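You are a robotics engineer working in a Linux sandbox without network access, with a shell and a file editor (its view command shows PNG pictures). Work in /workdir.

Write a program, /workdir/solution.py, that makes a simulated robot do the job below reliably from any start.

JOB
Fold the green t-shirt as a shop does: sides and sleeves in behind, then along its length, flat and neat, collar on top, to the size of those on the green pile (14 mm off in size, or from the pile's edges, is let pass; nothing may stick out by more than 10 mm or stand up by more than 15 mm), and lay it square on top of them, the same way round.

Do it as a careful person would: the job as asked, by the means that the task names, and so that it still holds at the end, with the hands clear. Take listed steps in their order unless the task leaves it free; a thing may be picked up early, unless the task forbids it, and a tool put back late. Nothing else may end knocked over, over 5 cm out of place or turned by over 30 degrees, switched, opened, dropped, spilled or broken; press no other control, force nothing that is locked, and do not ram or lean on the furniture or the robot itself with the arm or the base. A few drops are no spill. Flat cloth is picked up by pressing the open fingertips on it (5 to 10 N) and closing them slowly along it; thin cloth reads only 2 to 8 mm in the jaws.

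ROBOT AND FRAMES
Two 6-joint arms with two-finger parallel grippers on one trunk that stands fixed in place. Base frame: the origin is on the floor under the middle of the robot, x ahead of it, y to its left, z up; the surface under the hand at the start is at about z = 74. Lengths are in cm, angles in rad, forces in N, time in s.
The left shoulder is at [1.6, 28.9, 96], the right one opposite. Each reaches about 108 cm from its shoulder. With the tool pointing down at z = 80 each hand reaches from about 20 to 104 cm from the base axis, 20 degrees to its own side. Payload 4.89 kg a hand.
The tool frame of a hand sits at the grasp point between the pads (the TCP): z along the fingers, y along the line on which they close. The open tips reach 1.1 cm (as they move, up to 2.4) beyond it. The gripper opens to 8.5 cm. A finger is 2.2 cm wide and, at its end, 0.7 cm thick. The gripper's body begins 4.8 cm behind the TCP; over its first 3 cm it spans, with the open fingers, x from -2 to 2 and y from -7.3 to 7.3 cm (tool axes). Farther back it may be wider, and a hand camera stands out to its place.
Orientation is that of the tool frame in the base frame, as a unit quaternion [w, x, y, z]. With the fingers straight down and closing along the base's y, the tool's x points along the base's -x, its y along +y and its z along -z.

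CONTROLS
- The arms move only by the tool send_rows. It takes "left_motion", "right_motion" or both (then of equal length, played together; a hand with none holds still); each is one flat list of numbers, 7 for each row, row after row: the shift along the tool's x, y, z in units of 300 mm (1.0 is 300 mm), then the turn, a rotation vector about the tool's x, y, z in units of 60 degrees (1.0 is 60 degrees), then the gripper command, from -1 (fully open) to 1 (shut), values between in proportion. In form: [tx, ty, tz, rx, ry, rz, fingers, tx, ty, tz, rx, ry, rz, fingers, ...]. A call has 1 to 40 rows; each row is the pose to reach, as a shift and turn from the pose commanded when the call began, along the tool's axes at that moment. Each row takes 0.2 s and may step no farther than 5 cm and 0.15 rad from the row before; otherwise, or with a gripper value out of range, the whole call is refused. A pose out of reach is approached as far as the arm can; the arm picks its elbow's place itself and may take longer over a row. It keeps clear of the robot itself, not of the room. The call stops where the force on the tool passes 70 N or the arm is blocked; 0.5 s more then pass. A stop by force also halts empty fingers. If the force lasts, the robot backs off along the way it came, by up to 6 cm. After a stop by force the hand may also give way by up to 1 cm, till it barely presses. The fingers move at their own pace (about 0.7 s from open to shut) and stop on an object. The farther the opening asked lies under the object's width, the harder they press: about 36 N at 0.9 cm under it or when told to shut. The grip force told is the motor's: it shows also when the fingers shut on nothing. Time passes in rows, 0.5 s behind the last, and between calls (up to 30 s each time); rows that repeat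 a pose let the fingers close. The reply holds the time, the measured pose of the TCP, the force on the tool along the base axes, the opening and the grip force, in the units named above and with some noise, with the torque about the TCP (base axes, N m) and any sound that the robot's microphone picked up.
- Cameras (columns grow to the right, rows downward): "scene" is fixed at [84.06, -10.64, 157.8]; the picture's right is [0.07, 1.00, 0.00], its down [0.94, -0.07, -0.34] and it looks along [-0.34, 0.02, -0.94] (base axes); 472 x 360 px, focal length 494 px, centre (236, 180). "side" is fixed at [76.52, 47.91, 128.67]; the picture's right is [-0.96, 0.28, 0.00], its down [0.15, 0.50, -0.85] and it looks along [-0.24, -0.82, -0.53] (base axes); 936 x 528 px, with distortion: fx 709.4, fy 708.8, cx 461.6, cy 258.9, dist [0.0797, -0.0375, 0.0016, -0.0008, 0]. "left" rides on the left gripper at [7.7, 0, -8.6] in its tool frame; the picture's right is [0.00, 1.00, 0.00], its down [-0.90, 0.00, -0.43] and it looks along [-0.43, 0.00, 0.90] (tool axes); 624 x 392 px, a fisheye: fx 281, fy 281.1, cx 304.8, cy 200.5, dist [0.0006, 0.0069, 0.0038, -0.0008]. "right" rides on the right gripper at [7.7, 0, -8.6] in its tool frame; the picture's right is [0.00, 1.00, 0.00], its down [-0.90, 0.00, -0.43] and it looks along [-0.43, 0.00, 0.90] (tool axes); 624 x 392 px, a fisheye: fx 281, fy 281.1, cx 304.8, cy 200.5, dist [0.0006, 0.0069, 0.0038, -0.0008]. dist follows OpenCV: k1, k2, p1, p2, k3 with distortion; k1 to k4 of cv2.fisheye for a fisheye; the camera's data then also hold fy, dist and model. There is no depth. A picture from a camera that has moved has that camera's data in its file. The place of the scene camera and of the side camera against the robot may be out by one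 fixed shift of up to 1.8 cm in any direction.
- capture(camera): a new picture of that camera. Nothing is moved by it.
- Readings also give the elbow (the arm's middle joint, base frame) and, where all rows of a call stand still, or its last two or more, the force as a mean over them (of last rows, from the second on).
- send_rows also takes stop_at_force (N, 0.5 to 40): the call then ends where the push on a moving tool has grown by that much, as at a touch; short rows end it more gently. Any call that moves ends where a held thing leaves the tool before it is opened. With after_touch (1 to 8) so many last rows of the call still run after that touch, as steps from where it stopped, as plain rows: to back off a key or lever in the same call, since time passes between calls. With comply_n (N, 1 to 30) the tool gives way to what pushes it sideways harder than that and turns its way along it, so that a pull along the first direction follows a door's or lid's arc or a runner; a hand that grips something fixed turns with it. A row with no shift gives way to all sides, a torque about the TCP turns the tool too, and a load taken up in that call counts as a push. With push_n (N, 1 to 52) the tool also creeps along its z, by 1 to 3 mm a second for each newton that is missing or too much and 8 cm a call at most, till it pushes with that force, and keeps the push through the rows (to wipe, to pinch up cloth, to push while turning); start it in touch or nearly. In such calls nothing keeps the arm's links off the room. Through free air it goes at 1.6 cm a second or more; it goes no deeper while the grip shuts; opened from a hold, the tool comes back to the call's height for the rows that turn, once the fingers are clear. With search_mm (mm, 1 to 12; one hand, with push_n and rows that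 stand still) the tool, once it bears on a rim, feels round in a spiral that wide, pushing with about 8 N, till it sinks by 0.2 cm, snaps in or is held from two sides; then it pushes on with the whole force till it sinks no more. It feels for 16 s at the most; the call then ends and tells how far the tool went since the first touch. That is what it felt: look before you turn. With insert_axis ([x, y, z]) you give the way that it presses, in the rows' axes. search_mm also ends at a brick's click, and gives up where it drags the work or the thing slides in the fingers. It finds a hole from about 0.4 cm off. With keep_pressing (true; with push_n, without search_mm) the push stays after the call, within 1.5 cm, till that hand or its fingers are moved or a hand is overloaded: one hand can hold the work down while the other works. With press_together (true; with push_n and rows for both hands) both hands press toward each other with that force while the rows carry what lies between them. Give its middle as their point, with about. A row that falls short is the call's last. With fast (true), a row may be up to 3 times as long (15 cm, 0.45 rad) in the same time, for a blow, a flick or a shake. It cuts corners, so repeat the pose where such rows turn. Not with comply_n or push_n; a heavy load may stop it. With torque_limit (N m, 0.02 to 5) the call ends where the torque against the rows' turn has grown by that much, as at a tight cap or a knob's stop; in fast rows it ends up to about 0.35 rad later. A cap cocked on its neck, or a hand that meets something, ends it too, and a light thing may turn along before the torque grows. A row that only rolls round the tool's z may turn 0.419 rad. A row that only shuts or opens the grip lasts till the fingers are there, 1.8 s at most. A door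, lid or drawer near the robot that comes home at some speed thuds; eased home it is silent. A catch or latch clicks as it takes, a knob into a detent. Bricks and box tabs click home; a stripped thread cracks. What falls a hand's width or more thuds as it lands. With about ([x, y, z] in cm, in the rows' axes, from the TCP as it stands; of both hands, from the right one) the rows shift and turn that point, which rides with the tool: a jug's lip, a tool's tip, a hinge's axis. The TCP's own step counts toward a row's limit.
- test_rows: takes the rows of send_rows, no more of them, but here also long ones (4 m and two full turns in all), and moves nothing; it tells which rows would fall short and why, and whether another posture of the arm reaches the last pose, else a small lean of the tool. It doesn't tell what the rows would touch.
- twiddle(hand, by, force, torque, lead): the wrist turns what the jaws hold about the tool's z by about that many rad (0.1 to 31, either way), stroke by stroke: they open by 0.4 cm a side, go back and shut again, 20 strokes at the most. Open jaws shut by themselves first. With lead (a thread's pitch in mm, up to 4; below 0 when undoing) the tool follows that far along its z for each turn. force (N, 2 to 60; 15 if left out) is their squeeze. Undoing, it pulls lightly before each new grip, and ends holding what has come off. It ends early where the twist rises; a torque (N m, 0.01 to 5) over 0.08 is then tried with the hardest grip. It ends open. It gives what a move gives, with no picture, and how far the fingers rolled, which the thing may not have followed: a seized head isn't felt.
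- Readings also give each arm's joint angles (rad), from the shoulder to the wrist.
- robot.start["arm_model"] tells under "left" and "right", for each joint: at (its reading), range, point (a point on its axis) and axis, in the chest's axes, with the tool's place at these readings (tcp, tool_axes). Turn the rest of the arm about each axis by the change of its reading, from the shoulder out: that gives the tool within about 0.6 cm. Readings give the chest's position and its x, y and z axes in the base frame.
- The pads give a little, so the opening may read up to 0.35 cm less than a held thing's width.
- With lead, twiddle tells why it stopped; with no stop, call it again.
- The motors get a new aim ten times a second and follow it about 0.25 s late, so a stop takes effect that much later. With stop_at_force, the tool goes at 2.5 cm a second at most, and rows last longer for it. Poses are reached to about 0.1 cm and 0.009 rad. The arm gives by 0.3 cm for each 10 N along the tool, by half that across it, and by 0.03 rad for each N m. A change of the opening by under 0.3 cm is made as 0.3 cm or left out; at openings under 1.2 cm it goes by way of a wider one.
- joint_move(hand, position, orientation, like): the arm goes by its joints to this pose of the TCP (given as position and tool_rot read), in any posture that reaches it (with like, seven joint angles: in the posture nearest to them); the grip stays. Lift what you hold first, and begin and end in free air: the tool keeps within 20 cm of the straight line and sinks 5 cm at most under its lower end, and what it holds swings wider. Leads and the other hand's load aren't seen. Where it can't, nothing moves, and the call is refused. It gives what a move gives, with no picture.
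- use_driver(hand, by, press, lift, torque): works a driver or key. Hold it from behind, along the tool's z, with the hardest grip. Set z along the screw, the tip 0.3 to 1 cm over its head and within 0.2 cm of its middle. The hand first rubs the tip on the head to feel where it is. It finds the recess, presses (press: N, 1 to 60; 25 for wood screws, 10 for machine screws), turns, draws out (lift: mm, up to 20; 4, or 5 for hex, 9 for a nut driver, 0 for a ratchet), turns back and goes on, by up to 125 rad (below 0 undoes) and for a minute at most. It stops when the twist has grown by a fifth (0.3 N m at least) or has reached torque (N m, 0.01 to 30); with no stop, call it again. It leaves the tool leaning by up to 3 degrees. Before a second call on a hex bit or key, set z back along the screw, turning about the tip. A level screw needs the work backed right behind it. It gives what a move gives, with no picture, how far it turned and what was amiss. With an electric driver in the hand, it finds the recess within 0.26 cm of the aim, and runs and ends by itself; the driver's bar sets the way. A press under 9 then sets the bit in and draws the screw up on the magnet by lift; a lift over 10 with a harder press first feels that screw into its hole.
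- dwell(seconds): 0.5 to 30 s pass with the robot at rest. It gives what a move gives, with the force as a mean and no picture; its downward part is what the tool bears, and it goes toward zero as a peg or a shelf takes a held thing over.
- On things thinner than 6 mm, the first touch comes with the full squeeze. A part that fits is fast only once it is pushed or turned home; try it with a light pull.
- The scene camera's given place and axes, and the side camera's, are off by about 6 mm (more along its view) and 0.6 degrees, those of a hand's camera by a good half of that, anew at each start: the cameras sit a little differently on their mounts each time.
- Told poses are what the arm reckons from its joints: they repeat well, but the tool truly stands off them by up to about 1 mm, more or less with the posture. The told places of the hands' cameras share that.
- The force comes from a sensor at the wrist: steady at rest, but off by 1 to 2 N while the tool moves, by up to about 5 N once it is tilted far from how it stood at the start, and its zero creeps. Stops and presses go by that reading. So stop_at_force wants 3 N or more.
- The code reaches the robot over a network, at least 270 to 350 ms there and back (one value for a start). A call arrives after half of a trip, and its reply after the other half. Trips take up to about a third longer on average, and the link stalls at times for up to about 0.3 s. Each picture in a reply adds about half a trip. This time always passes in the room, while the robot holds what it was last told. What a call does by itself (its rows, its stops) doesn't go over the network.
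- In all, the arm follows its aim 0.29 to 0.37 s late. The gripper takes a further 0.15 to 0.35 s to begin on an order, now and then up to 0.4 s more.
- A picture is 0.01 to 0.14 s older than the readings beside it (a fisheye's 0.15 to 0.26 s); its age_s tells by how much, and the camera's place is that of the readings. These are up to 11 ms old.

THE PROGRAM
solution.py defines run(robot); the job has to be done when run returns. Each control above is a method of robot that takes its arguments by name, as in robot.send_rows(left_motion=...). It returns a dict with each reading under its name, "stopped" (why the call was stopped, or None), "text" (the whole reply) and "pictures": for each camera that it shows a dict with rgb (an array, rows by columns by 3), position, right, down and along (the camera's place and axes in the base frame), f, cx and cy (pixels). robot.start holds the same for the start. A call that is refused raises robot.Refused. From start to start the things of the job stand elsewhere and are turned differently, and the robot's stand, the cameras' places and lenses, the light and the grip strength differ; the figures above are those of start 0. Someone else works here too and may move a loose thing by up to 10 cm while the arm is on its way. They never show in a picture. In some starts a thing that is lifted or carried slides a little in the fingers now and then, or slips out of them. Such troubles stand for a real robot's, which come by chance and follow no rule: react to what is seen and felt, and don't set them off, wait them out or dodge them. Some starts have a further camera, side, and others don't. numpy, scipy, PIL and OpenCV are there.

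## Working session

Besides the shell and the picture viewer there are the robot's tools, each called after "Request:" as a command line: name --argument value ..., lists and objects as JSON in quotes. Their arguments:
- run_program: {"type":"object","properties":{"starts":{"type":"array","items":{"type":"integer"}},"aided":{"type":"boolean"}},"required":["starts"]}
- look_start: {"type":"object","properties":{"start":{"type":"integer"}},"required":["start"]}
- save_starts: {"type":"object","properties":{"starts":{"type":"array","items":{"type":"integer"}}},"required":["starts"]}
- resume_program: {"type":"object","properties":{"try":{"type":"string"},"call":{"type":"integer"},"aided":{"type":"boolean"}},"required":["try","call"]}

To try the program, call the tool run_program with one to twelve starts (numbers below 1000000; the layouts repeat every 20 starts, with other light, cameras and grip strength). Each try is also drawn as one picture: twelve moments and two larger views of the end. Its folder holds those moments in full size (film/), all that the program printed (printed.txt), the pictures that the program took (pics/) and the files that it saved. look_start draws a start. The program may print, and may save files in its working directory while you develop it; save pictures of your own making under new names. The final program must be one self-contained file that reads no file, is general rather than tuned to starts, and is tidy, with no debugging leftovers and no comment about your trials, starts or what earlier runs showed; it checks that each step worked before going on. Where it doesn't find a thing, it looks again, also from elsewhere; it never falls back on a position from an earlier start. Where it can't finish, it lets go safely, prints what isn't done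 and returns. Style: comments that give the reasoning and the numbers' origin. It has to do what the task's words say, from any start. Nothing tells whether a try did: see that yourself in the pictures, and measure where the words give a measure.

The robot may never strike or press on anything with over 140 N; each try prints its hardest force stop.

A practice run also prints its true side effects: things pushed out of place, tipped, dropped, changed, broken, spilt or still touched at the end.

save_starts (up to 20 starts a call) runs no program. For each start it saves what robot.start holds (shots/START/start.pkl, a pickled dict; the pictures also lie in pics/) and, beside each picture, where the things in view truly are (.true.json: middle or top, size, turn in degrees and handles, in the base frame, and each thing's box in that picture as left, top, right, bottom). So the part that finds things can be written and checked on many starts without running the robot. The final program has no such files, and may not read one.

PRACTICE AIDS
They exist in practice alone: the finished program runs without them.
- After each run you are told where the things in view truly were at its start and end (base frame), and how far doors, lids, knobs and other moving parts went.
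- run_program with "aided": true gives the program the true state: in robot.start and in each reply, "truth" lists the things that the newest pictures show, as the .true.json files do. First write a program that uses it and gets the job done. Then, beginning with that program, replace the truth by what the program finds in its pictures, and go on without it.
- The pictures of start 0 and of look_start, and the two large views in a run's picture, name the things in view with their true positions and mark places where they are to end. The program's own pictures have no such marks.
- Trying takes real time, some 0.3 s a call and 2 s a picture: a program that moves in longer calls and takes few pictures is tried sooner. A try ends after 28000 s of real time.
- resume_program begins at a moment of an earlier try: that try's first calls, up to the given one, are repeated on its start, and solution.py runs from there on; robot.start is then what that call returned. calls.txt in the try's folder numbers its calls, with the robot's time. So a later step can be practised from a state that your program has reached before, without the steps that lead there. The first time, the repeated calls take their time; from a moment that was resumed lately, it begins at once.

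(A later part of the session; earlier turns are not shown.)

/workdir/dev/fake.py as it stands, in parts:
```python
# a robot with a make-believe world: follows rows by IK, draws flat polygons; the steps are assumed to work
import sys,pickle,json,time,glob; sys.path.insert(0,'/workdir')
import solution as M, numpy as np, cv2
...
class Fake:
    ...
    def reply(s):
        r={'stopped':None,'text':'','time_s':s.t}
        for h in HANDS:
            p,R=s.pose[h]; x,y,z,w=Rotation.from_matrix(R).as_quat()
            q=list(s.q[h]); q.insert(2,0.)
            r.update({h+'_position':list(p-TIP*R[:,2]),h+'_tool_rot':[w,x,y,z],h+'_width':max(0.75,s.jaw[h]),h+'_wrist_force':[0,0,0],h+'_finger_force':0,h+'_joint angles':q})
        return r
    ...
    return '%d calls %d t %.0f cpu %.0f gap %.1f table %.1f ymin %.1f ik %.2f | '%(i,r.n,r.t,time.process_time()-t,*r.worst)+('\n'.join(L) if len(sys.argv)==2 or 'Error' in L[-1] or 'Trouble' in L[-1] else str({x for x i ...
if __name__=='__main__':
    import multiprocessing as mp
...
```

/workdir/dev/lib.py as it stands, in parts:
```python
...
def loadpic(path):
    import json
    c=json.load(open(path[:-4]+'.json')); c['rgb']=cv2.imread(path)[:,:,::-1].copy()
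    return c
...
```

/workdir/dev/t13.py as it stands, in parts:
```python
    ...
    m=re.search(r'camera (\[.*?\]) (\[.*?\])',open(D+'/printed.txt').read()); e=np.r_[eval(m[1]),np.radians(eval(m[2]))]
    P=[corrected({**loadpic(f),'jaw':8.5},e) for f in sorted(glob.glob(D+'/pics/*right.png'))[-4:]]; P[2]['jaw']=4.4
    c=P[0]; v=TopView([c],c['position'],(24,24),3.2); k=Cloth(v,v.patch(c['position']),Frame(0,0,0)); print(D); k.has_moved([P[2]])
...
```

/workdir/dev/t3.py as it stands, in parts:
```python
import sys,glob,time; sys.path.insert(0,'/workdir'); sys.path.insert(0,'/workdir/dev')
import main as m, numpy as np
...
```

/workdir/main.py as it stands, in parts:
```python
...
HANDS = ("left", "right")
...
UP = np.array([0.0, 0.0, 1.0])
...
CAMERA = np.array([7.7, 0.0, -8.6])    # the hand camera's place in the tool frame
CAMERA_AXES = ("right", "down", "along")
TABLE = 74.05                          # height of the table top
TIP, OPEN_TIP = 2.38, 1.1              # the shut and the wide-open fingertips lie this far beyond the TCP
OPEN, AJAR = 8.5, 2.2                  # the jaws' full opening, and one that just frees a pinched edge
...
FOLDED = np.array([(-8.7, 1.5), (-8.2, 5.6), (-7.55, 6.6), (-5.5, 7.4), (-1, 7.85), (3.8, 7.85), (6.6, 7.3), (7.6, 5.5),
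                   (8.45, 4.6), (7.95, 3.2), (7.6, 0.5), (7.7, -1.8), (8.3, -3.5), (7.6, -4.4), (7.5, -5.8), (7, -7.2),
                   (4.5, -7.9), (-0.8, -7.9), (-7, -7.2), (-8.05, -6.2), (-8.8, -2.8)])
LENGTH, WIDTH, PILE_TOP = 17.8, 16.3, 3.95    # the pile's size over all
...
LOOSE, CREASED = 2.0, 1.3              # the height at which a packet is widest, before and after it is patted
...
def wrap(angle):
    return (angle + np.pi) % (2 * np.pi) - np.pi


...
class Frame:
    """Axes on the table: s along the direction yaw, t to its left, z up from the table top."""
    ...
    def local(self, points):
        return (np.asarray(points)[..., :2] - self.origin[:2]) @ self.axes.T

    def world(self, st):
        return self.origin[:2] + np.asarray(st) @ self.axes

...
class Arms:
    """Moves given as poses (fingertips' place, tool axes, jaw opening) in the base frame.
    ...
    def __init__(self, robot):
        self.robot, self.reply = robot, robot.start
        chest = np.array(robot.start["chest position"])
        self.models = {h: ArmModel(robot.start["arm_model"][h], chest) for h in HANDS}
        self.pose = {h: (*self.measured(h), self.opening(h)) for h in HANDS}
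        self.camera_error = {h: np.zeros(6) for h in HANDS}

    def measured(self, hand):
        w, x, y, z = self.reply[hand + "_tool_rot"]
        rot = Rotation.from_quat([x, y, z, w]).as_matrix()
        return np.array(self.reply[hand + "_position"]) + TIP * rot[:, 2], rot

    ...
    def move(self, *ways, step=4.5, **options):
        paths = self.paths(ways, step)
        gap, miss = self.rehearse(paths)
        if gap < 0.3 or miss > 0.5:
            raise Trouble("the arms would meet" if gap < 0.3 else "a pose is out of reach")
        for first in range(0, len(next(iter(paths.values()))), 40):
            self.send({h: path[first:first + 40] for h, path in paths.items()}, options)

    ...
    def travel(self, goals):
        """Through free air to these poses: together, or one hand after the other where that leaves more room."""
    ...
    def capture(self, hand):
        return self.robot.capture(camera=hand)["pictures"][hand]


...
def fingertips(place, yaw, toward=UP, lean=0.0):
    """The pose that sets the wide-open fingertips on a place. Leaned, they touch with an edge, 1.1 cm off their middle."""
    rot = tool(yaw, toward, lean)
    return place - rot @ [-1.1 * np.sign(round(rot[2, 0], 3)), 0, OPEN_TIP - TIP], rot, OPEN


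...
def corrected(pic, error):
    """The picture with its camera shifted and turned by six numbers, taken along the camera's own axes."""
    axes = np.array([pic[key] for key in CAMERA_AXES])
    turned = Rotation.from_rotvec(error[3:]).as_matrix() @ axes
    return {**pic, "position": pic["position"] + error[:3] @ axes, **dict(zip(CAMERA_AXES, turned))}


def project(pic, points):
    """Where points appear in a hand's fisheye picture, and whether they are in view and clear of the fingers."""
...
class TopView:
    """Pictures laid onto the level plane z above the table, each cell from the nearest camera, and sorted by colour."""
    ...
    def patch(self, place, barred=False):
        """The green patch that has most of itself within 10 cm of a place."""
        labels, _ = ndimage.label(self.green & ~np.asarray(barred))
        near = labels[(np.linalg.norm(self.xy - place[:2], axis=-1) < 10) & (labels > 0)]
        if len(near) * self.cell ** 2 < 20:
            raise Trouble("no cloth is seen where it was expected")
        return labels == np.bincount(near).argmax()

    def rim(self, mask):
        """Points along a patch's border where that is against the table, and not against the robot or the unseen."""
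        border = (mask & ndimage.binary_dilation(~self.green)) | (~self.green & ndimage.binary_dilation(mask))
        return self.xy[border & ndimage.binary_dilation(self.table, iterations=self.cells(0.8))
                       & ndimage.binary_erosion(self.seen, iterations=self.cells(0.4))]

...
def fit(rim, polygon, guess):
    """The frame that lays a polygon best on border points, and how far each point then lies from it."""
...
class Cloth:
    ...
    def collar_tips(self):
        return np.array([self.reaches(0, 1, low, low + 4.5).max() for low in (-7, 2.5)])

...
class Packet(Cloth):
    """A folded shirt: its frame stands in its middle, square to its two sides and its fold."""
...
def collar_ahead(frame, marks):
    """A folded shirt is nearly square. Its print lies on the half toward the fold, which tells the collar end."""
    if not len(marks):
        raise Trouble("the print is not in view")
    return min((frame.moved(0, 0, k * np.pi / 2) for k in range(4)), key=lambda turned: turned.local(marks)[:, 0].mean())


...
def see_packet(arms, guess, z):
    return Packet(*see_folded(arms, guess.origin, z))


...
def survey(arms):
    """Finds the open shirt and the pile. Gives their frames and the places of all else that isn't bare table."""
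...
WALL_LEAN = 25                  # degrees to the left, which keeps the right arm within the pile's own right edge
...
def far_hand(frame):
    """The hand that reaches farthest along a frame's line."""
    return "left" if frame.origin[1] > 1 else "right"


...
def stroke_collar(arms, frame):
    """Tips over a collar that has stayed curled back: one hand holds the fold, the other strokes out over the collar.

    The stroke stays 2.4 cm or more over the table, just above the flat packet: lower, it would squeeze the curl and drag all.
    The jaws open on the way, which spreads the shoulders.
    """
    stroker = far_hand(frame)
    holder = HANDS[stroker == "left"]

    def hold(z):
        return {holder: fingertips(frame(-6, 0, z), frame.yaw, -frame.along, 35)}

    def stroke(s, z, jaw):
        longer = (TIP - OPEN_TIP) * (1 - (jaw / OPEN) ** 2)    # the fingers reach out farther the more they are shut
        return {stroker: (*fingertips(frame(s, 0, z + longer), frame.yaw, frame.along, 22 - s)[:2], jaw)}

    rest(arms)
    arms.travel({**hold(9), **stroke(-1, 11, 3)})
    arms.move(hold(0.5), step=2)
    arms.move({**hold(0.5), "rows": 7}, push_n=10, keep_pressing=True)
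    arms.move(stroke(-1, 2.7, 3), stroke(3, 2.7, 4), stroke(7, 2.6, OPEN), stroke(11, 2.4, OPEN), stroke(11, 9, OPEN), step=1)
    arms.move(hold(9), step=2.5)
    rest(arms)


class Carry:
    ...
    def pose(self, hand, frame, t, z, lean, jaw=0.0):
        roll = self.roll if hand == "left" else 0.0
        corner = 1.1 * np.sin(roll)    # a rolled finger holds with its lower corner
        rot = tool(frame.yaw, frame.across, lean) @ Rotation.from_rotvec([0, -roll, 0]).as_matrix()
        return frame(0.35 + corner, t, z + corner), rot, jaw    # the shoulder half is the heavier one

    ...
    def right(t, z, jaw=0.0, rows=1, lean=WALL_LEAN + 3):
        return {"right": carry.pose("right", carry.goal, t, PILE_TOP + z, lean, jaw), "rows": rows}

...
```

```bash
cd /workdir; cat > dev/an.py <<'EOF'
# an.py run [px] [cols]: replays the calibration, measures every straight-down view; draws first packet | patted | laid | final
import sys,glob,json,re,os,pickle; sys.path.insert(0,'/workdir'); sys.path.insert(0,'/workdir/dev')
import main as M
from main import *
from lib import loadpic
def truth(st):
    A=sum((json.load(open(f))['things'] for f in glob.glob(f'/workdir/shots/{st%20}/pics/*.true.json')),[])
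    T=max((t for t in A if t['name'].startswith('folded')),key=lambda t:t['centre'][2]); return Frame(*T['centre'][:2],np.radians(T['yaw']+90))
def pics(D):
    out=[]
    for f in sorted(glob.glob(D+'/pics/*right.png')):
        c=loadpic(f); c['n']=int(os.path.basename(f).split('_')[0]); c['jaw']=8.5
        for k in ('position',)+CAMERA_AXES: c[k]=np.array(c[k])
        if c['n']: out.append(c)
    return out
def cal(D):
    st=int(D.split('start')[1]); f=f'/workdir/dev/cal/{st}.pkl'
    if os.path.exists(f): return pickle.load(open(f,'rb'))
    P=iter(pics(D)); A=type('A',(),{})(); A.camera_error={'right':np.zeros(6)}
    old=M.look_from; M.look_from=lambda *a:next(P)
    sh,pile,_=M.survey(A); M.look_from=old
    os.makedirs('/workdir/dev/cal',exist_ok=True); pickle.dump(A.camera_error['right'],open(f,'wb')); return A.camera_error['right']
def draw(c,tf,z,px,txt,H=11.5):
    g=np.linspace(H,-H,px); S,Tt=np.meshgrid(g,g,indexing='ij'); u,v,_=project(c,np.dstack([tf.world(np.dstack([S,Tt])),np.full(S.shape,TABLE+z)]))
    im=cv2.remap(c['rgb'],u,v,cv2.INTER_CUBIC).astype(float); im=np.clip(im*200/np.percentile(im[...,1],90),0,255); im=(255*(im/255)**0.7).astype(np.uint8)
    P=lambda p:np.round((H-np.array(p)[:,::-1])*px/2/H).astype(np.int32)
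    for k,col in ((0,(255,255,0)),(1,(255,0,0))): cv2.polylines(im,[P([(a*(8.9+k),b*(8.15+k)) for a,b in((1,1),(1,-1),(-1,-1),(-1,1))])],True,col)
    cv2.putText(im,txt,(3,12),0,0.42,(0,0,255),1); return im
def one(a):
    D,px=a; st=int(D.split('start')[1]); tf=truth(st); e=cal(D); L=[]; ims={}
    for c in pics(D):
        if c['along'][2]>-0.99: continue
        c=corrected(c,e); h=c['position'][2]-TABLE-33; o=c['position'][:2]
        z=min((LOOSE,CREASED,PILE_TOP-0.75,PILE_TOP+CREASED),key=lambda z:abs(z-h)) if 0 else None
        raw=loadpic(glob.glob(D+'/pics/%03d_right.png'%c['n'])[0])['position'][2]-TABLE-33
        z=min((LOOSE,CREASED,PILE_TOP-0.75,PILE_TOP+CREASED),key=lambda z:abs(z-raw))
        try:
            V=TopView([c],o,(24,24),z); m=V.patch(o); r=collar_ahead(Frame(*V.xy[m].mean(0),np.radians(cv2.minAreaRect(V.xy[m].astype(np.float32))[2])),V.xy[V.print&m])
        except Trouble: continue
        if abs(z-3.2)<.1:
            f=fit(V.rim(m),FOLDED,r)[0]; L.append('pile err %+.1f %+.1f %+.1f'%(*tf.local(f.origin),np.degrees(wrap(f.yaw-tf.yaw)))); continue
        p=Packet(V,m,r)
        if z<3:
            q=p.st; L.append('%d:%.1fx%.1f(%.1f)d%.1f'%(c['n'],p.length,p.width,np.ptp(np.percentile(q[:,1],[.1,99.9])),np.ptp(p.collar_tips())))
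            ims.setdefault('a' if z==LOOSE else 'b',draw(c,p.frame,z,px,'%d #%d'%(st,c['n'])))
        else:
            lo,hi=np.percentile(tf.local(V.xy[m]),[.1,99.9],axis=0); t='C%+.1f F%+.1f L%+.1f R%+.1f %+.0f'%(hi[0]-8.9,-lo[0]-8.9,hi[1]-8.15,-lo[1]-8.15,np.degrees(wrap(p.frame.yaw-tf.yaw)))
            L.append(t); ims['d' if 'c' in ims else 'c']=draw(c,tf,z,px,'%d '%st+t)
    return '%d '%st+' | '.join(L),ims
if __name__=='__main__':
    import multiprocessing as mp
    px=int(sys.argv[2]) if len(sys.argv)>2 else 300; n=int(sys.argv[3]) if len(sys.argv)>3 else 5; keys=sys.argv[4] if len(sys.argv)>4 else 'd'; ims=[]
    Ds=sorted(sum((glob.glob('/workdir/runs/'+r+'*') for r in sys.argv[1].split(',')),[]))
    for t,I in mp.Pool().imap(one,[(D,px) for D in Ds]):
        print(t); ims+=[I.get(k,np.zeros((px,px,3),np.uint8)) for k in keys]
    n=min(n,len(ims))
    while len(ims)%n: ims.append(ims[0]*0)
    cv2.imwrite('/workdir/dev/s.png',np.vstack([np.hstack(ims[i:i+n]) for i in range(0,len(ims),n)])[:,:,::-1])
EOF
OMP_NUM_THREADS=1 python3 dev/an.py 088 230 8 abcd
```

```text
100 86:17.4x15.1(15.1)d0.0 | 115:17.9x15.6(15.6)d0.4 | pile err -0.0 -0.1 -0.5 | C-0.2 F-0.1 L+0.3 R-0.5 -1 | C-0.3 F+0.1 L+1.1 R-0.7 -1
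101 86:17.4x15.5(15.5)d0.1 | 115:17.6x16.1(16.3)d0.1 | pile err +0.0 +0.1 -0.0 | C-0.4 F-0.2 L+0.2 R-0.1 -0 | C-0.4 F-0.2 L+0.3 R+0.0 +0
102 88:17.3x15.3(15.5)d0.2 | 117:17.7x15.9(16.2)d0.2 | pile err -0.1 +0.1 -0.1 | C-0.3 F-0.2 L+0.2 R-0.3 +1 | C-0.4 F+0.0 L+1.0 R-0.8 +0
103 87:16.5x14.9(15.0)d0.1 | 91:16.5x14.8(15.0)d0.1 | 105:16.7x14.8(14.9)d0.5 | 117:16.7x14.8(14.9)d0.4 | 145:17.5x15.3(15.3)d0.4 | pile err -0.1 +0.1 +0.6 | C-0.6 F+0.0 L-0.7 R-0.2 -1 | C-0.5 F+0.2 L-0.6 R-0.0 -1
105 87:17.3x15.3(15.3)d0.0 | 116:17.8x15.9(16.3)d0.3 | pile err -0.1 -0.1 -0.2 | C-0.4 F+0.0 L-0.1 R+0.1 +0 | C-0.5 F+0.2 L+0.3 R-0.2 -0
107 87:17.1x15.4(15.4)d0.3 | 116:17.6x15.9(16.1)d0.2 | pile err -0.1 +0.2 -0.2 | C-0.4 F-0.2 L+0.4 R-0.6 -1 | C-0.4 F-0.1 L+0.9 R-0.9 -1
109 87:16.5x15.0(15.0)d1.5 | 100:17.5x15.1(15.4)d0.9 | 112:17.5x15.1(15.5)d0.8 | 140:17.9x15.6(16.2)d0.9 | pile err -0.0 +0.0 +0.5 | C-0.3 F+0.2 L+0.1 R-0.1 +1 | C-0.4 F+0.2 L+0.3 R-0.2 +2
112 86:17.3x15.1(15.4)d0.6 | 115:17.7x15.6(16.0)d0.6 | pile err +0.0 -0.0 -0.2 | C-0.1 F-0.3 L-0.0 R-0.1 -1 | C-0.1 F-0.2 L+0.2 R-0.2 -0
114 86:17.8x15.8(15.9)d0.3 | 115:18.1x15.9(16.2)d0.2 | pile err -0.0 +0.1 -0.2 | C-0.2 F-0.2 L-0.3 R-0.1 -0 | C-0.1 F-0.0 L-0.2 R-0.1 -0
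116 97:16.8x15.8(15.9)d0.0 | 110:17.1x15.9(15.9)d0.3 | 139:18.2x16.3(16.5)d0.2 | pile err +0.1 +0.0 +0.1 | C-0.2 F+0.0 L-0.5 R+0.4 +0 | C-0.1 F+0.1 L+0.1 R-0.0 +0
```

View /workdir/dev/s.png

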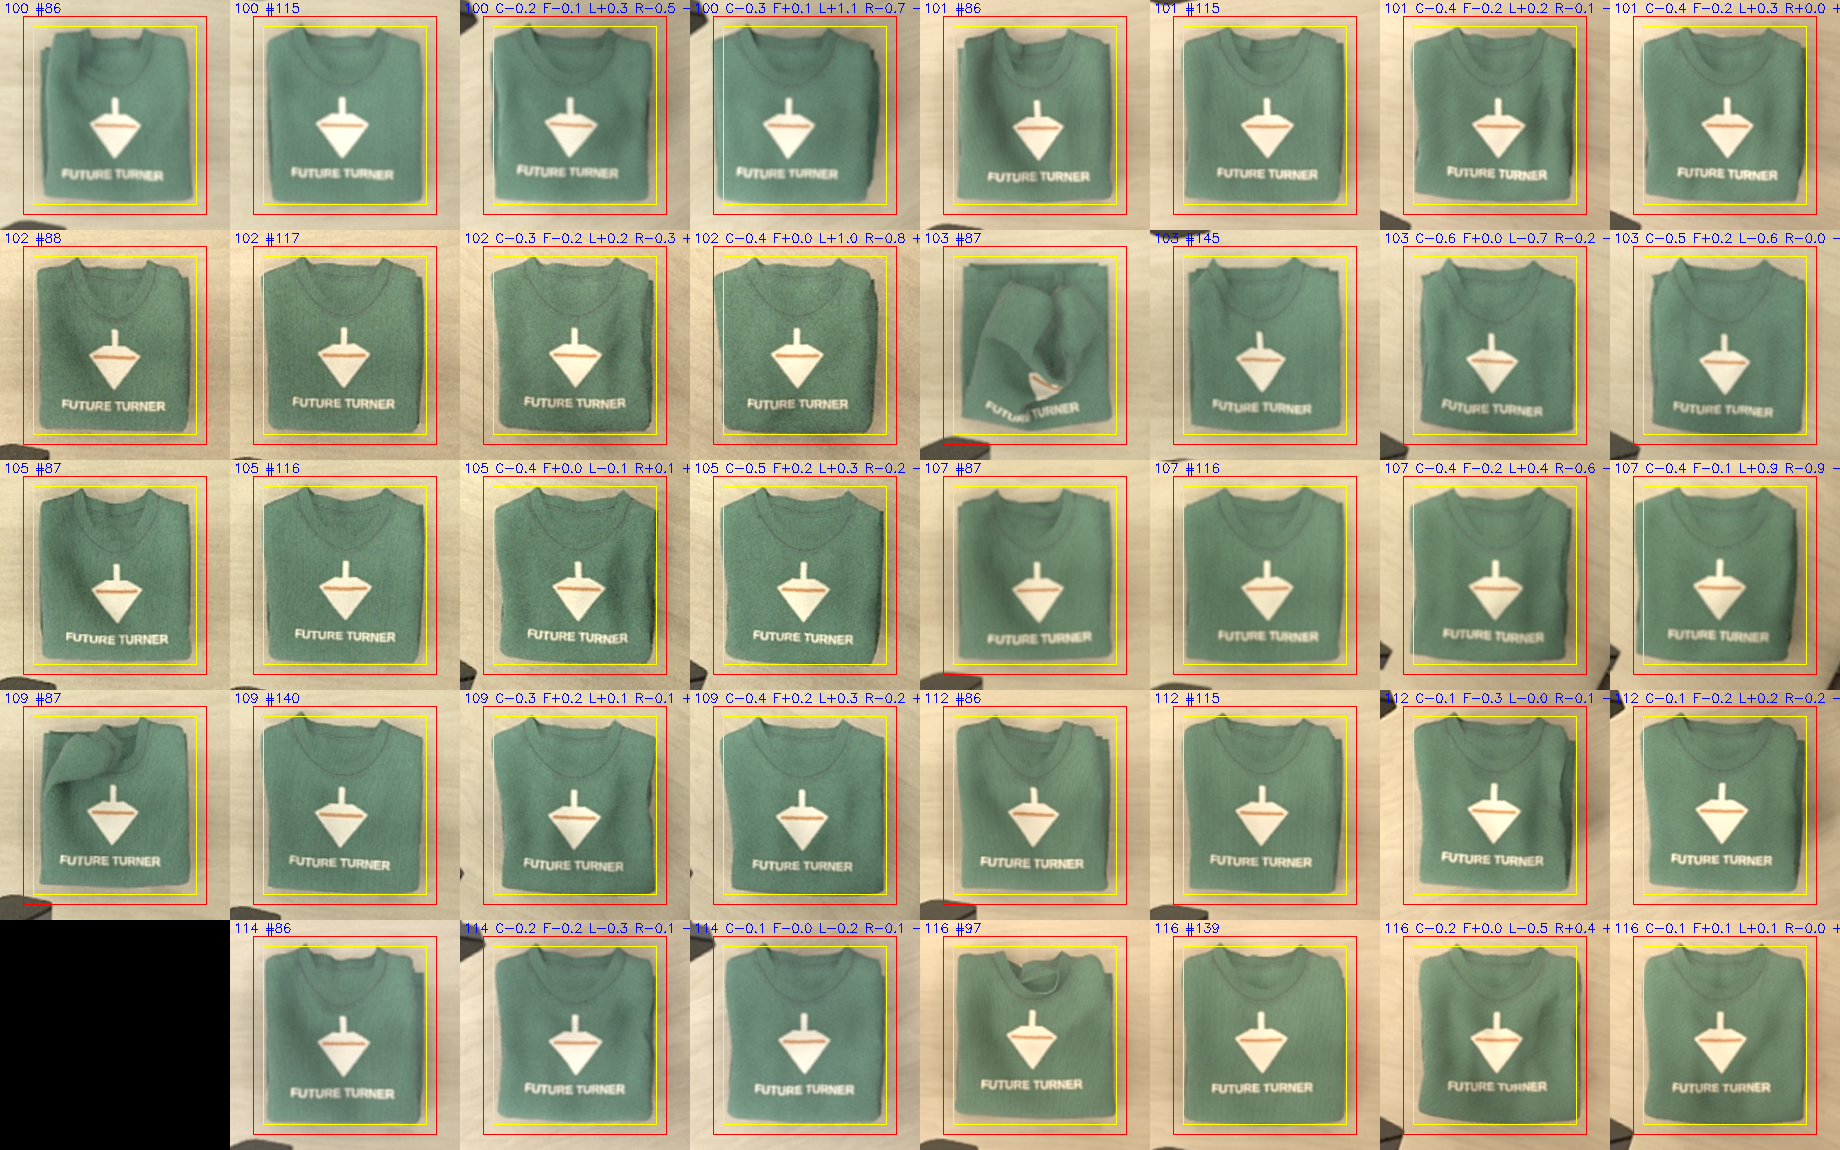

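```bash
cd /workdir; ls runs/088_start103/pics | grep png | tr '\n' ' '; echo; python3 - <<'EOF'
import sys; sys.path.insert(0,'dev')
from an import *
ims=[]
for st,ns in ((103,(72,87,91,105,117)),(109,(72,87,100,112)),(116,(82,97,110)),(100,(71,86)),(114,(71,))):
    D=f'runs/088_start{st}'; e=cal(D); P={c['n']:c for c in pics(D)}
    for n in ns:
        if n not in P: print(st,n,list(P)); continue
        c=corrected(P[n],e); down=c['along'][2]<-.99
        o=c['position'][:2]+([0,0] if down else [11.25-5,0])
        ims.append(draw(c,Frame(*o,np.pi),1.5 if down else .4,360,f'{st} #{n}',H=12 if down else 16))
while len(ims)%5: ims.append(ims[0]*0)
cv2.imwrite('dev/s.png',np.vstack([np.hstack(ims[i:i+5]) for i in range(0,len(ims),5)])[:,:,::-1])
EOF
```

```text
000_left.png 000_right.png 000_scene.png 000_side.png 003_right.png 007_right.png 011_right.png 015_right.png 019_right.png 023_left.png 024_right.png 037_right.png 041_left.png 042_right.png 054_right.png 058_right.png 059_left.png 071_right.png 077_left.png 087_right.png 091_right.png 105_right.png 117_right.png 145_right.png 148_right.png 153_right.png 154_left.png 161_right.png 169_right.png 196_right.png 
103 72 [3, 7, 11, 15, 19, 24, 37, 42, 54, 58, 71, 87, 91, 105, 117, 145, 148, 153, 161, 169, 196]
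```

View /workdir/dev/s.png

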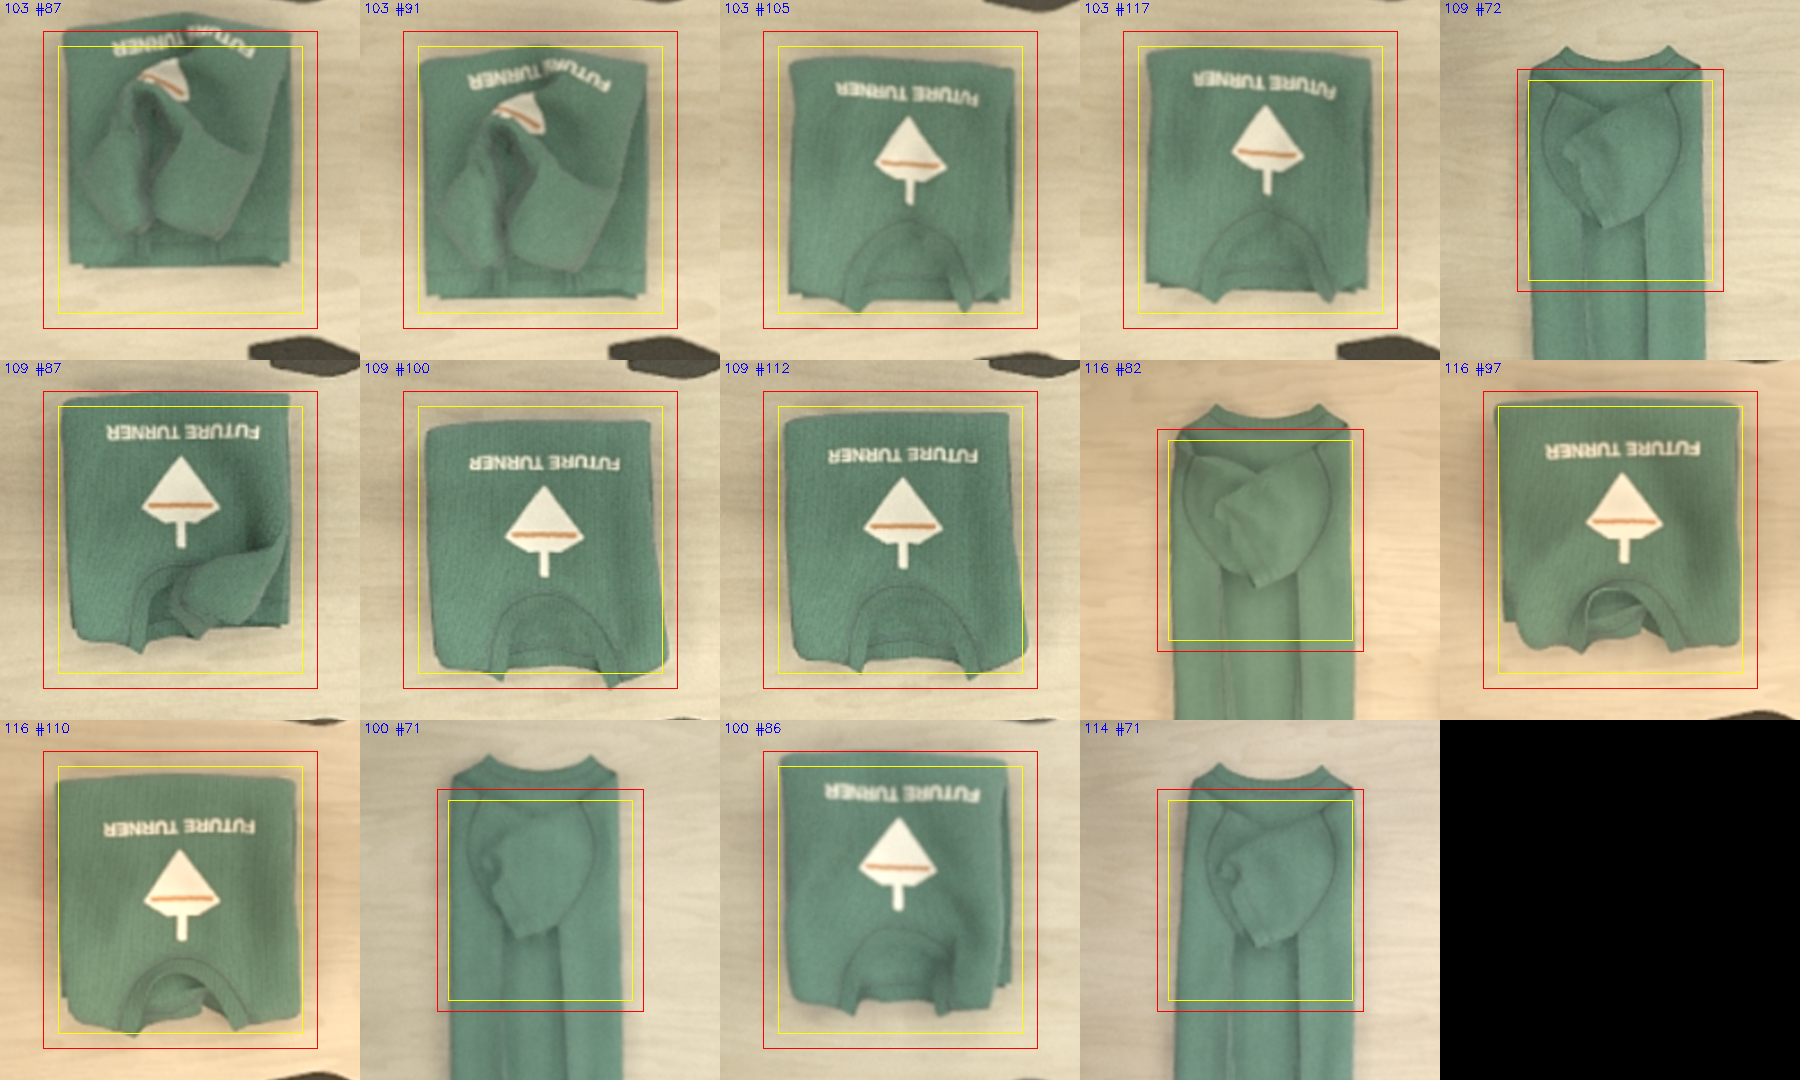

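```bash
cd /workdir; cat dev/mkr.py; echo ----; cat dev/tail_r.py; echo ----; cat dev/tail_s.py; echo ---; cat dev/tail_truth.py; echo ---; cat dev/strip.py; cat dev/zs.py
```

```text
# mkr.py rundir tail...: solution.py = main + constants of that run + tails
import sys,re
D=sys.argv[1]; T=open(f'runs/{D}/printed.txt').read()
m=re.search(r'camera (\[.*?\]) (\[.*?\])',T)
P=re.findall(r'packet \((.*?), (.*?), (.*?) deg\) (\S+) (\S+)',T.split(' pile (')[0]); Q=re.search(r'pile \((.*?), (.*?), (.*?) deg\)',T)
s=open('main.py').read()+f'''
CAM = np.r_[{m[1]}, np.radians({m[2]})]
class Known:
    def __init__(s, x, y, deg, width=0, length=0): s.frame, s.width, s.length = Frame(x, y, np.radians(deg)), width, length
    def has_moved(s, *a, **k): return False
FIRST = Known({", ".join(P[0])}); PACK = Known({", ".join(P[-1])}); PILE = Known({", ".join(Q.groups()) if Q else "0,0,0"})
'''
for t in sys.argv[2:]: s+=open(f'dev/tail_{t}.py').read()
open('solution.py','w').write(s)
----

def run(robot):
    arms = Arms(robot); arms.camera_error["right"] = CAM
    pile = move_to_pile(arms, flatten(arms, FIRST.frame), PILE.frame)
    square_up(arms, pile); pat(arms, pile, PILE_TOP, WALL_LEAN); square_up(arms, pile)
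----

def run(robot):
    arms = Arms(robot); arms.camera_error["right"] = CAM
    stroke_collar(arms, FIRST.frame)
    p = see_packet(arms, FIRST.frame, 2.0)
    pat(arms, p.frame, 0, 0)
    p = see_packet(arms, p.frame, 1.3)
---


# ---- dev tail
def _capture(self, hand):
    r = self.robot.capture(camera=hand)
    self.truth = r.get("truth", [])
    return r["pictures"][hand]
Arms.capture = _capture
def _wrap(f):
    def g(arms, *a, **k):
        out = f(arms, *a, **k)
        for t in arms.truth:
            if t["name"] == "green t-shirt": print("    top %.2f" % (t["top_z"] - TABLE), end="", flush=True)
        return out
    return g
see_folded = _wrap(see_folded)
---
# strip.py rundir cols x0 x1 y0 y1 scale [regex]: crops of a run's pictures
import sys,glob,cv2,numpy as np
D=sys.argv[1]; n=int(sys.argv[2]); x0,x1,y0,y1=map(int,sys.argv[3:7]); k=float(sys.argv[7]); pat=sys.argv[8] if len(sys.argv)>8 else '*left.png'
ims=[]
for f in sorted(glob.glob(D+'/pics/'+pat)):
    im=cv2.imread(f)[y0:y1,x0:x1][::-1,::-1].astype(float); im=np.clip(im*215/np.percentile(im[...,1],95),0,255); im=(255*(im/255)**0.7).astype(np.uint8)
    im=cv2.resize(im,None,fx=k,fy=k,interpolation=cv2.INTER_CUBIC); cv2.putText(im,f.split('/')[-1][:3],(2,12),0,0.45,(0,0,255),1); ims.append(im)
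while len(ims)%n: ims.append(ims[0]*0)
cv2.imwrite('dev/s.png',np.vstack([np.hstack(ims[i:i+n]) for i in range(0,len(ims),n)]))
import sys,glob; sys.path.insert(0,'dev')
from lib import *
# zs.py cols size half regex x,y,z [x,y,z ...] : upright virtual views of the last run's pictures that match (points are used in turn, the last one repeats)
import re,os
cols=int(sys.argv[1]); S=int(sys.argv[2]); half=float(sys.argv[3])
R=sorted(glob.glob('runs/'+os.environ.get('R','')+'*'))[-1]
fs=[f for f in sorted(glob.glob(R+'/pics/*.png')) if re.search(sys.argv[4],os.path.basename(f))]
pts=sys.argv[5:]; ims=[]
for i,f in enumerate(fs):
    P=np.array(list(map(float,pts[min(i,len(pts)-1)].split(','))))
    c=loadpic(f); d=P-np.array(c['position']); d/=np.linalg.norm(d)
    up=UP if abs(d[2])<0.93 else u2(0)
    r_=np.cross(d,up); r_/=np.linalg.norm(r_); dn=np.cross(d,r_)
    g=np.linspace(-half,half,S); V,U=np.meshgrid(g,g,indexing='ij')
    uv=project(c,P+U[...,None]*r_+V[...,None]*dn).astype(np.float32)
    im=cv2.remap(c['rgb'],uv[...,0],uv[...,1],cv2.INTER_CUBIC)
    im=(255*(im/255)**0.6).astype(np.uint8); cv2.putText(im,f.split('/')[-1],(4,14),0,0.45,(255,255,0)); ims.append(im)
while len(ims)%cols: ims.append(ims[0]*0)
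cv2.imwrite('dev/s.png',np.vstack([np.hstack(ims[i:i+cols]) for i in range(0,len(ims),cols)])[:,:,::-1])
```

```bash
cd /workdir; cat > dev/mkr2.py <<'EOF'
# mkr2.py rundir call tail...: solution.py = main + CAM, PACK (last packet seen up to that call), PILE (seen or true), SHIRT0 + tails
import sys; sys.path.insert(0,'/workdir/dev')
from an import *
D='/workdir/runs/'+sys.argv[1]; call=int(sys.argv[2]); st=int(D.split('start')[1]); e=cal(D)
caps=[int(l.split()[0]) for l in open(D+'/calls.txt') if 'capture' in l]
ns=sorted(int(os.path.basename(f)[:3]) for f in glob.glob(D+'/pics/*.png') if not os.path.basename(f).startswith('000'))
at=dict(zip(ns,caps)); pile=truth(st); pk=(0,0,0,0,0); sh=(0,0,0)
for c in pics(D):
    if at[c['n']]>call or c['along'][2]>-0.99: continue
    raw=c['position'][2]-TABLE-33; c=corrected(c,e); o=c['position'][:2]
    z=min((LOOSE,CREASED,PILE_TOP-0.75,PILE_TOP+CREASED),key=lambda z:abs(z-raw))
    V=TopView([c],o,(24,24),z); m=V.patch(o); r=collar_ahead(Frame(*V.xy[m].mean(0),np.radians(cv2.minAreaRect(V.xy[m].astype(np.float32))[2])),V.xy[V.print&m])
    if abs(z-3.2)<.1: pile=fit(V.rim(m),FOLDED,r)[0]
    else: p=Packet(V,m,r); pk=(*p.frame.origin[:2],p.frame.yaw,p.width,p.length)
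f=lambda v:', '.join('%.4f'%x for x in v)
s=open('/workdir/main.py').read()+f'''
CAM = np.array([{f(e)}])
class Known:
    def __init__(s, x, y, yaw, width=0, length=0): s.frame, s.width, s.length = Frame(x, y, yaw), width, length
    def has_moved(s, *a, **k): return False
PACK = Known({f(pk)}); PILE = Known({f((*pile.origin[:2],pile.yaw))})
'''
for t in sys.argv[3:]: s+=open(f'/workdir/dev/tail_{t}.py').read()
open('/workdir/solution.py','w').write(s); print(f(pk), 'captures at calls', caps)
EOF
cat > dev/tail_s.py <<'EOF'

def run(robot):
    arms = Arms(robot); arms.camera_error["right"] = CAM
    frame = PACK.frame
    stroker = far_hand(frame); holder = HANDS[stroker == "left"]
    def stroke(s, z, jaw):
        longer = (TIP - OPEN_TIP) * (1 - (jaw / OPEN) ** 2)
        return {stroker: (*fingertips(frame(s, 0, z + longer), frame.yaw, frame.along, 22 - s)[:2], jaw)}
    arms.pose[stroker] = stroke(-1, 11, 3)[stroker]
    for w in ((-1, 2.7, 3), (3, 2.7, 4), (5, 2.65, 6.2), (7, 2.6, OPEN), (8.5, 2.5, OPEN), (10, 2.45, OPEN), (11, 2.4, OPEN), (11, 4, OPEN), (11, 9, OPEN)):
        try: arms.move(stroke(*w), step=1)
        except Trouble as t: print(t)
        print(w, arms.reply[stroker + "_wrist_force"], arms.reply[stroker + "_wrist_torque"], arms.reply[holder + "_wrist_force"])
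        arms.capture(holder); arms.capture(stroker)
EOF
python3 dev/mkr2.py 088_start103 73 s
```

```text
63.6792, 7.5403, 0.0033, 14.8165, 16.4536 captures at calls [3, 6, 9, 12, 15, 18, 19, 28, 31, 32, 41, 44, 45, 54, 58, 66, 69, 80, 90, 115, 118, 122, 123, 129, 136, 161]
```

Request:
resume_program --try "088_start103" --call 73

```text
start 103: the program ran to its end; ended at 189 s after 27 calls; force stops 0; side effects: fair tee is still touched; picture: runs/089_start103/film.png
truly, at the start (base frame, cm): green t-shirt middle [67.7, 3.4, 74.2], its own corners (two of the hem, then the upper outer ends) [[49.3, 16.6, 74.2], [49.6, -10.3, 74.4], [76.7, -17.4, 74.3], [76.2, 24.4, 74.3]], the middle of its top edge [83.7, 3.6, 74.2], 100% lying open; folded green t-shirt middle [45.8, -27.3, 77.0], turned -73.0 degrees; folded green t-shirt middle [45.4, -26.5, 75.0], turned -75.0 degrees; duster middle [61.2, 38.0, 75.8], its own corners [[58.7, 49.2, 74.5], [60.5, 39.5, 74.1], [70.2, 29.5, 74.8], [55.1, 40.9, 74.3]], 25% lying open
truly, at the end (base frame, cm): green t-shirt middle [64.1, 7.8, 75.2], its own corners (two of the hem, then the upper outer ends) [[72.5, 10.1, 75.0], [72.1, 4.4, 75.2], [65.8, 11.4, 75.7], [66.5, 3.1, 75.3]], the middle of its top edge [72.2, 8.9, 74.8], 27% lying open; duster middle [61.2, 38.0, 75.8], its own corners [[58.7, 49.2, 74.5], [60.5, 39.5, 74.1], [70.2, 29.5, 74.8], [55.1, 40.9, 74.3]], 25% lying open; folded green t-shirt middle [45.4, -26.5, 75.0], turned -75.0 degrees; folded green t-shirt middle [45.8, -27.3, 77.0], turned -73.0 degrees
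(-1, 2.7, 3) [0.9, -0.5, 0.0] [0.05, 0.16, 0.02] [-3.6, -1.7, 9.0]
(3, 2.7, 4) [-0.5, 0.1, -0.1] [0.0, 0.09, 0.05] [-2.8, -1.8, 9.0]
(5, 2.65, 6.2) [0.3, -0.3, 0.1] [0.03, 0.09, 0.02] [-3.4, -1.7, 9.2]
(7, 2.6, 8.5) [-0.7, -0.2, 0.8] [0.01, 0.07, 0.07] [-2.6, -1.6, 9.1]
(8.5, 2.5, 8.5) [-4.6, -0.3, -0.5] [-0.02, 0.09, 0.25] [-0.2, -1.7, 10.0]
(10, 2.45, 8.5) [-9.9, -0.9, -0.6] [0.0, 0.11, 0.48] [4.9, -1.6, 11.0]
(11, 2.4, 8.5) [-13.7, -0.6, -1.1] [-0.05, 0.18, 0.67] [8.0, -1.8, 13.9]
(11, 4, 8.5) [-13.0, -0.3, -2.9] [-0.17, 0.26, 0.66] [7.8, -1.1, 16.7]
(11, 9, 8.5) [0.1, 0.2, 0.1] [-0.03, 0.05, 0.03] [3.6, -1.1, 18.7]
```

```bash
cd /workdir; R=089 python3 dev/zs.py 6 300 11 '00[1-9]_|0[1-9]._' 69,7.5,76
```

```text
(no output)
```

View /workdir/dev/s.png

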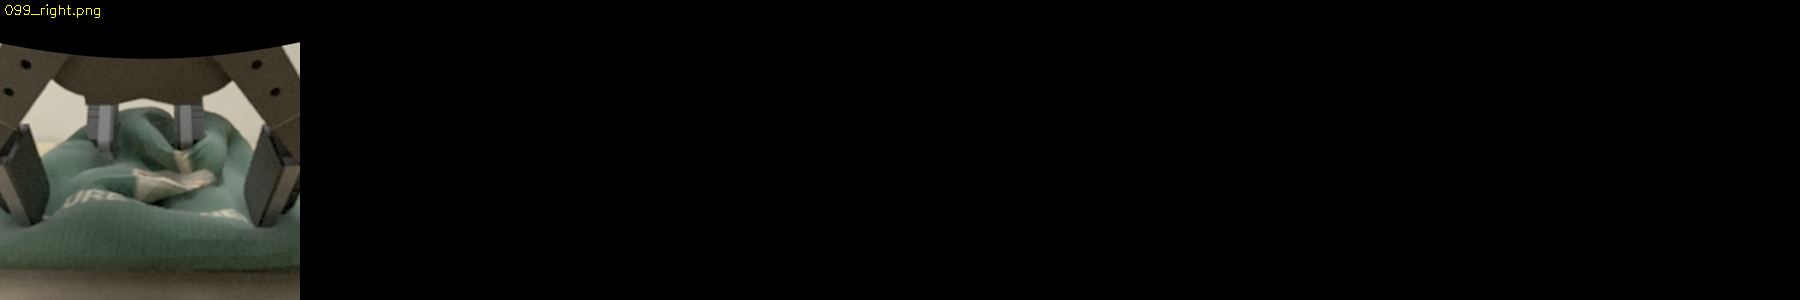

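```bash
cd /workdir; R=089 python3 dev/zs.py 6 300 9 '^(09[5-9]|1..)_' 70,7.5,76
```

```text
(no output)
```

View /workdir/dev/s.png

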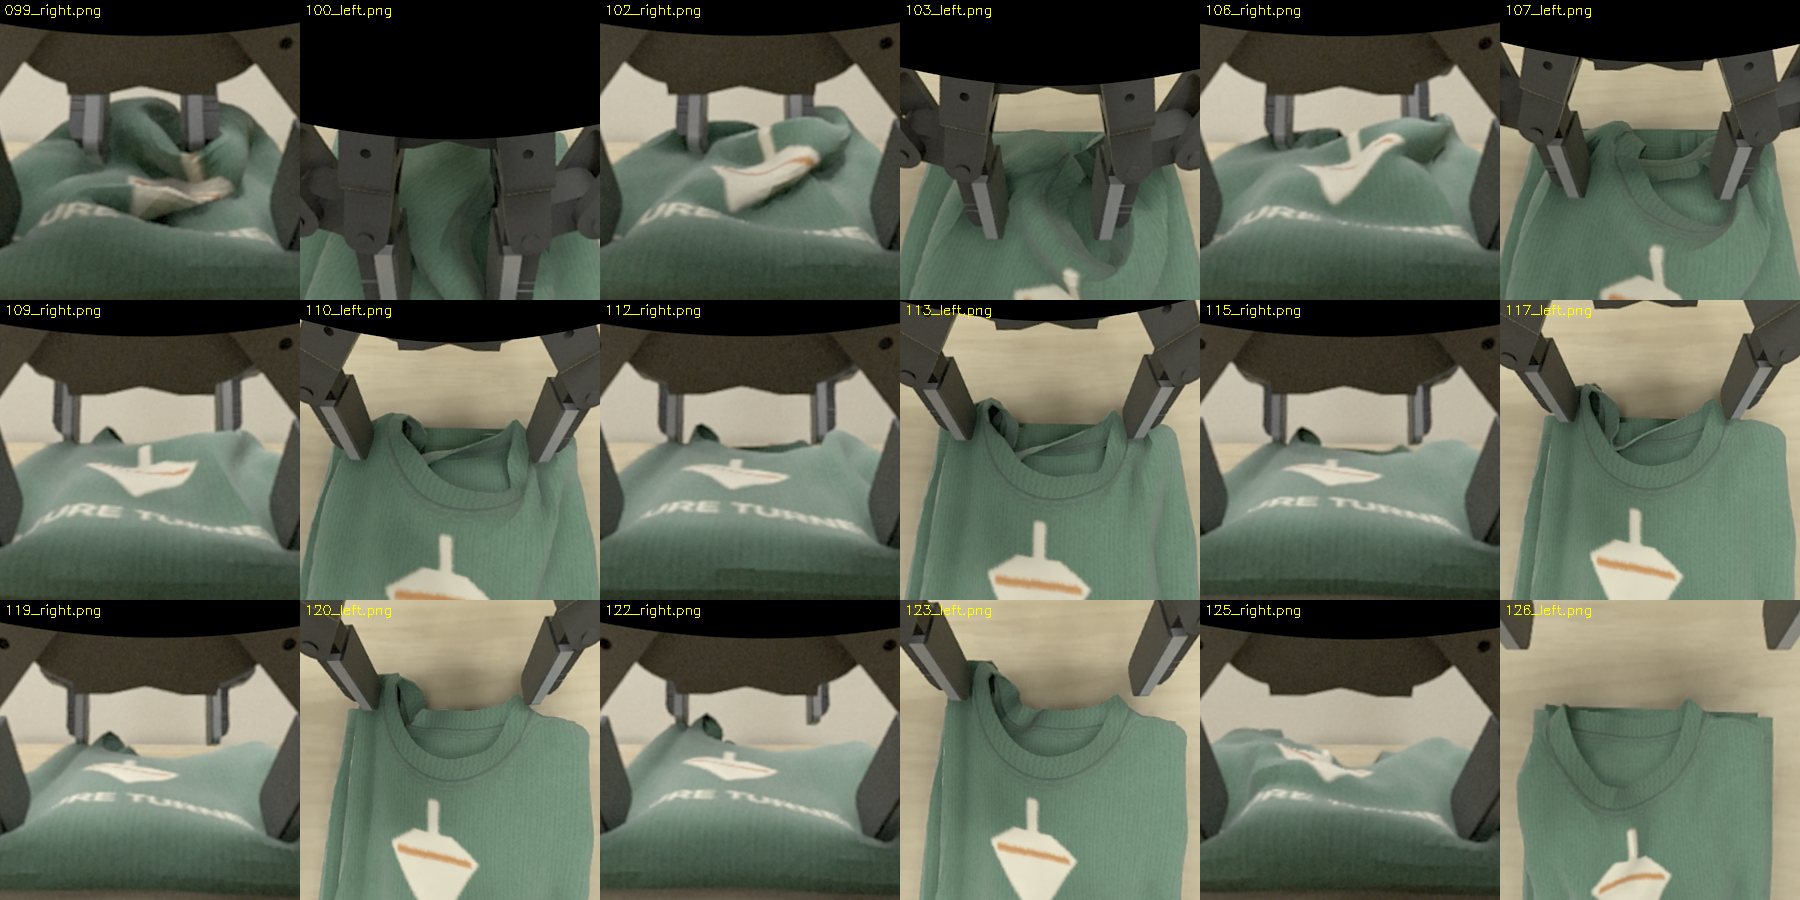

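```bash
cd /workdir; cat > /tmp/p.py <<'EOF'
s=open('/workdir/main.py').read()
def rep(a,b):
    global s
    assert s.count(a)==1,(s.count(a),a)
    s=s.replace(a,b)
rep('''    arms.move(stroke(-1, 2.7, 3), stroke(3, 2.7, 4), stroke(7, 2.6, OPEN), stroke(11, 2.4, OPEN), stroke(11, 9, OPEN), step=1)
''','''    arms.move(stroke(-1, 2.7, 3), step=1.5)
    with suppress(Trouble):    # a free stroke takes under 2 N; more means that a finger has caught in a fold
        arms.move(stroke(3, 2.7, 4), stroke(7, 2.6, OPEN), stroke(11, 2.4, OPEN), step=0.5, stop_at_force=7)
    tip, rot, jaw = arms.pose[stroker]
    arms.move({stroker: (tip + 7 * UP, rot, jaw)}, step=1)
''')
open('/workdir/main.py','w').write(s)
EOF
python3 /tmp/p.py
cat > dev/mkp.py <<'EOF'
# mkp.py starts(comma) tail...: solution.py = main + table of calibrations and true piles, chosen by the right hand's place
import sys; sys.path.insert(0,'/workdir/dev')
from an import *
T=[]
for st in map(int,sys.argv[1].split(',')):
    D=sorted(glob.glob(f'/workdir/runs/*_start{st}'))[0]; p=truth(st); T.append((st,[round(float(x),5) for x in cal(D)],[float(p.origin[0]),float(p.origin[1]),float(p.yaw)]))
    print(st,[int(l.split()[0]) for l in open(D+'/calls.txt') if 'capture' in l][-8:])
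s=open('/workdir/main.py').read()+f'''
TAB = {T}
def setup(robot):
    arms = Arms(robot); tip, rot = arms.measured("right"); eye = tip - TIP * rot[:, 2] + rot @ CAMERA
    st, e, p = min(TAB, key=lambda t: np.linalg.norm(eye[:2] - t[2][:2])); arms.camera_error["right"] = np.array(e)
    return arms, Frame(*p)
def tell(arms, pile, name=""):
    p = see_packet(arms, pile, PILE_TOP + CREASED); lo, hi = np.percentile(pile.local(p.view.xy[p.mask]), [.1, 99.9], axis=0)
    print(name, 'C%+.1f F%+.1f L%+.1f R%+.1f %+.0f' % (hi[0]-8.9, -lo[0]-8.9, hi[1]-8.15, -lo[1]-8.15, np.degrees(wrap(p.frame.yaw-pile.yaw)))); return p
'''
for t in sys.argv[2:]: s+=open(f'/workdir/dev/tail_{t}.py').read()
open('/workdir/solution.py','w').write(s)
EOF
cat > dev/tail_p.py <<'EOF'

def pats(arms, frame, z, lean, spots, low=0.2):
    def at(s, t, height, rows=1):
        return {"right": fingertips(frame(s, t, z + height), frame.yaw + np.pi / 2, frame.across, lean), "rows": rows}
    arms.travel({"right": at(*spots[0], 7)["right"]})
    for s, t in spots:
        arms.move(at(s, t, 4.4), at(s, t, 4.4), at(s, t, low, 2), at(s, t, low, 2))
        print("   ", s, t, arms.reply["right_wrist_force"], end="")
        arms.move(at(s, t, 4.4))
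    print()
    arms.move(at(0, 0, 9))
LEFT = [(-2.7, 6.4), (-0.3, 6.4), (2.0, 6.4)]; RIGHT = [(-2.7, -6.4), (-0.3, -6.4), (2.0, -6.4)]; MID = [(1.2, 2), (1.2, -2), (-2.9, -2), (-2.9, 2)]
def run(robot):
    arms, pile = setup(robot)
    tell(arms, pile)
    for name, g in (("right", RIGHT), ("mid", MID), ("left", LEFT)):
        pats(arms, pile, PILE_TOP, WALL_LEAN, g); tell(arms, pile, name)
EOF
python3 dev/mkp.py 100,102,107 truth p
```

```text
100 [66, 91, 94, 98, 99, 105, 112, 137]
102 [66, 91, 94, 98, 99, 105, 112, 137]
107 [66, 91, 94, 98, 99, 105, 112, 137]
```

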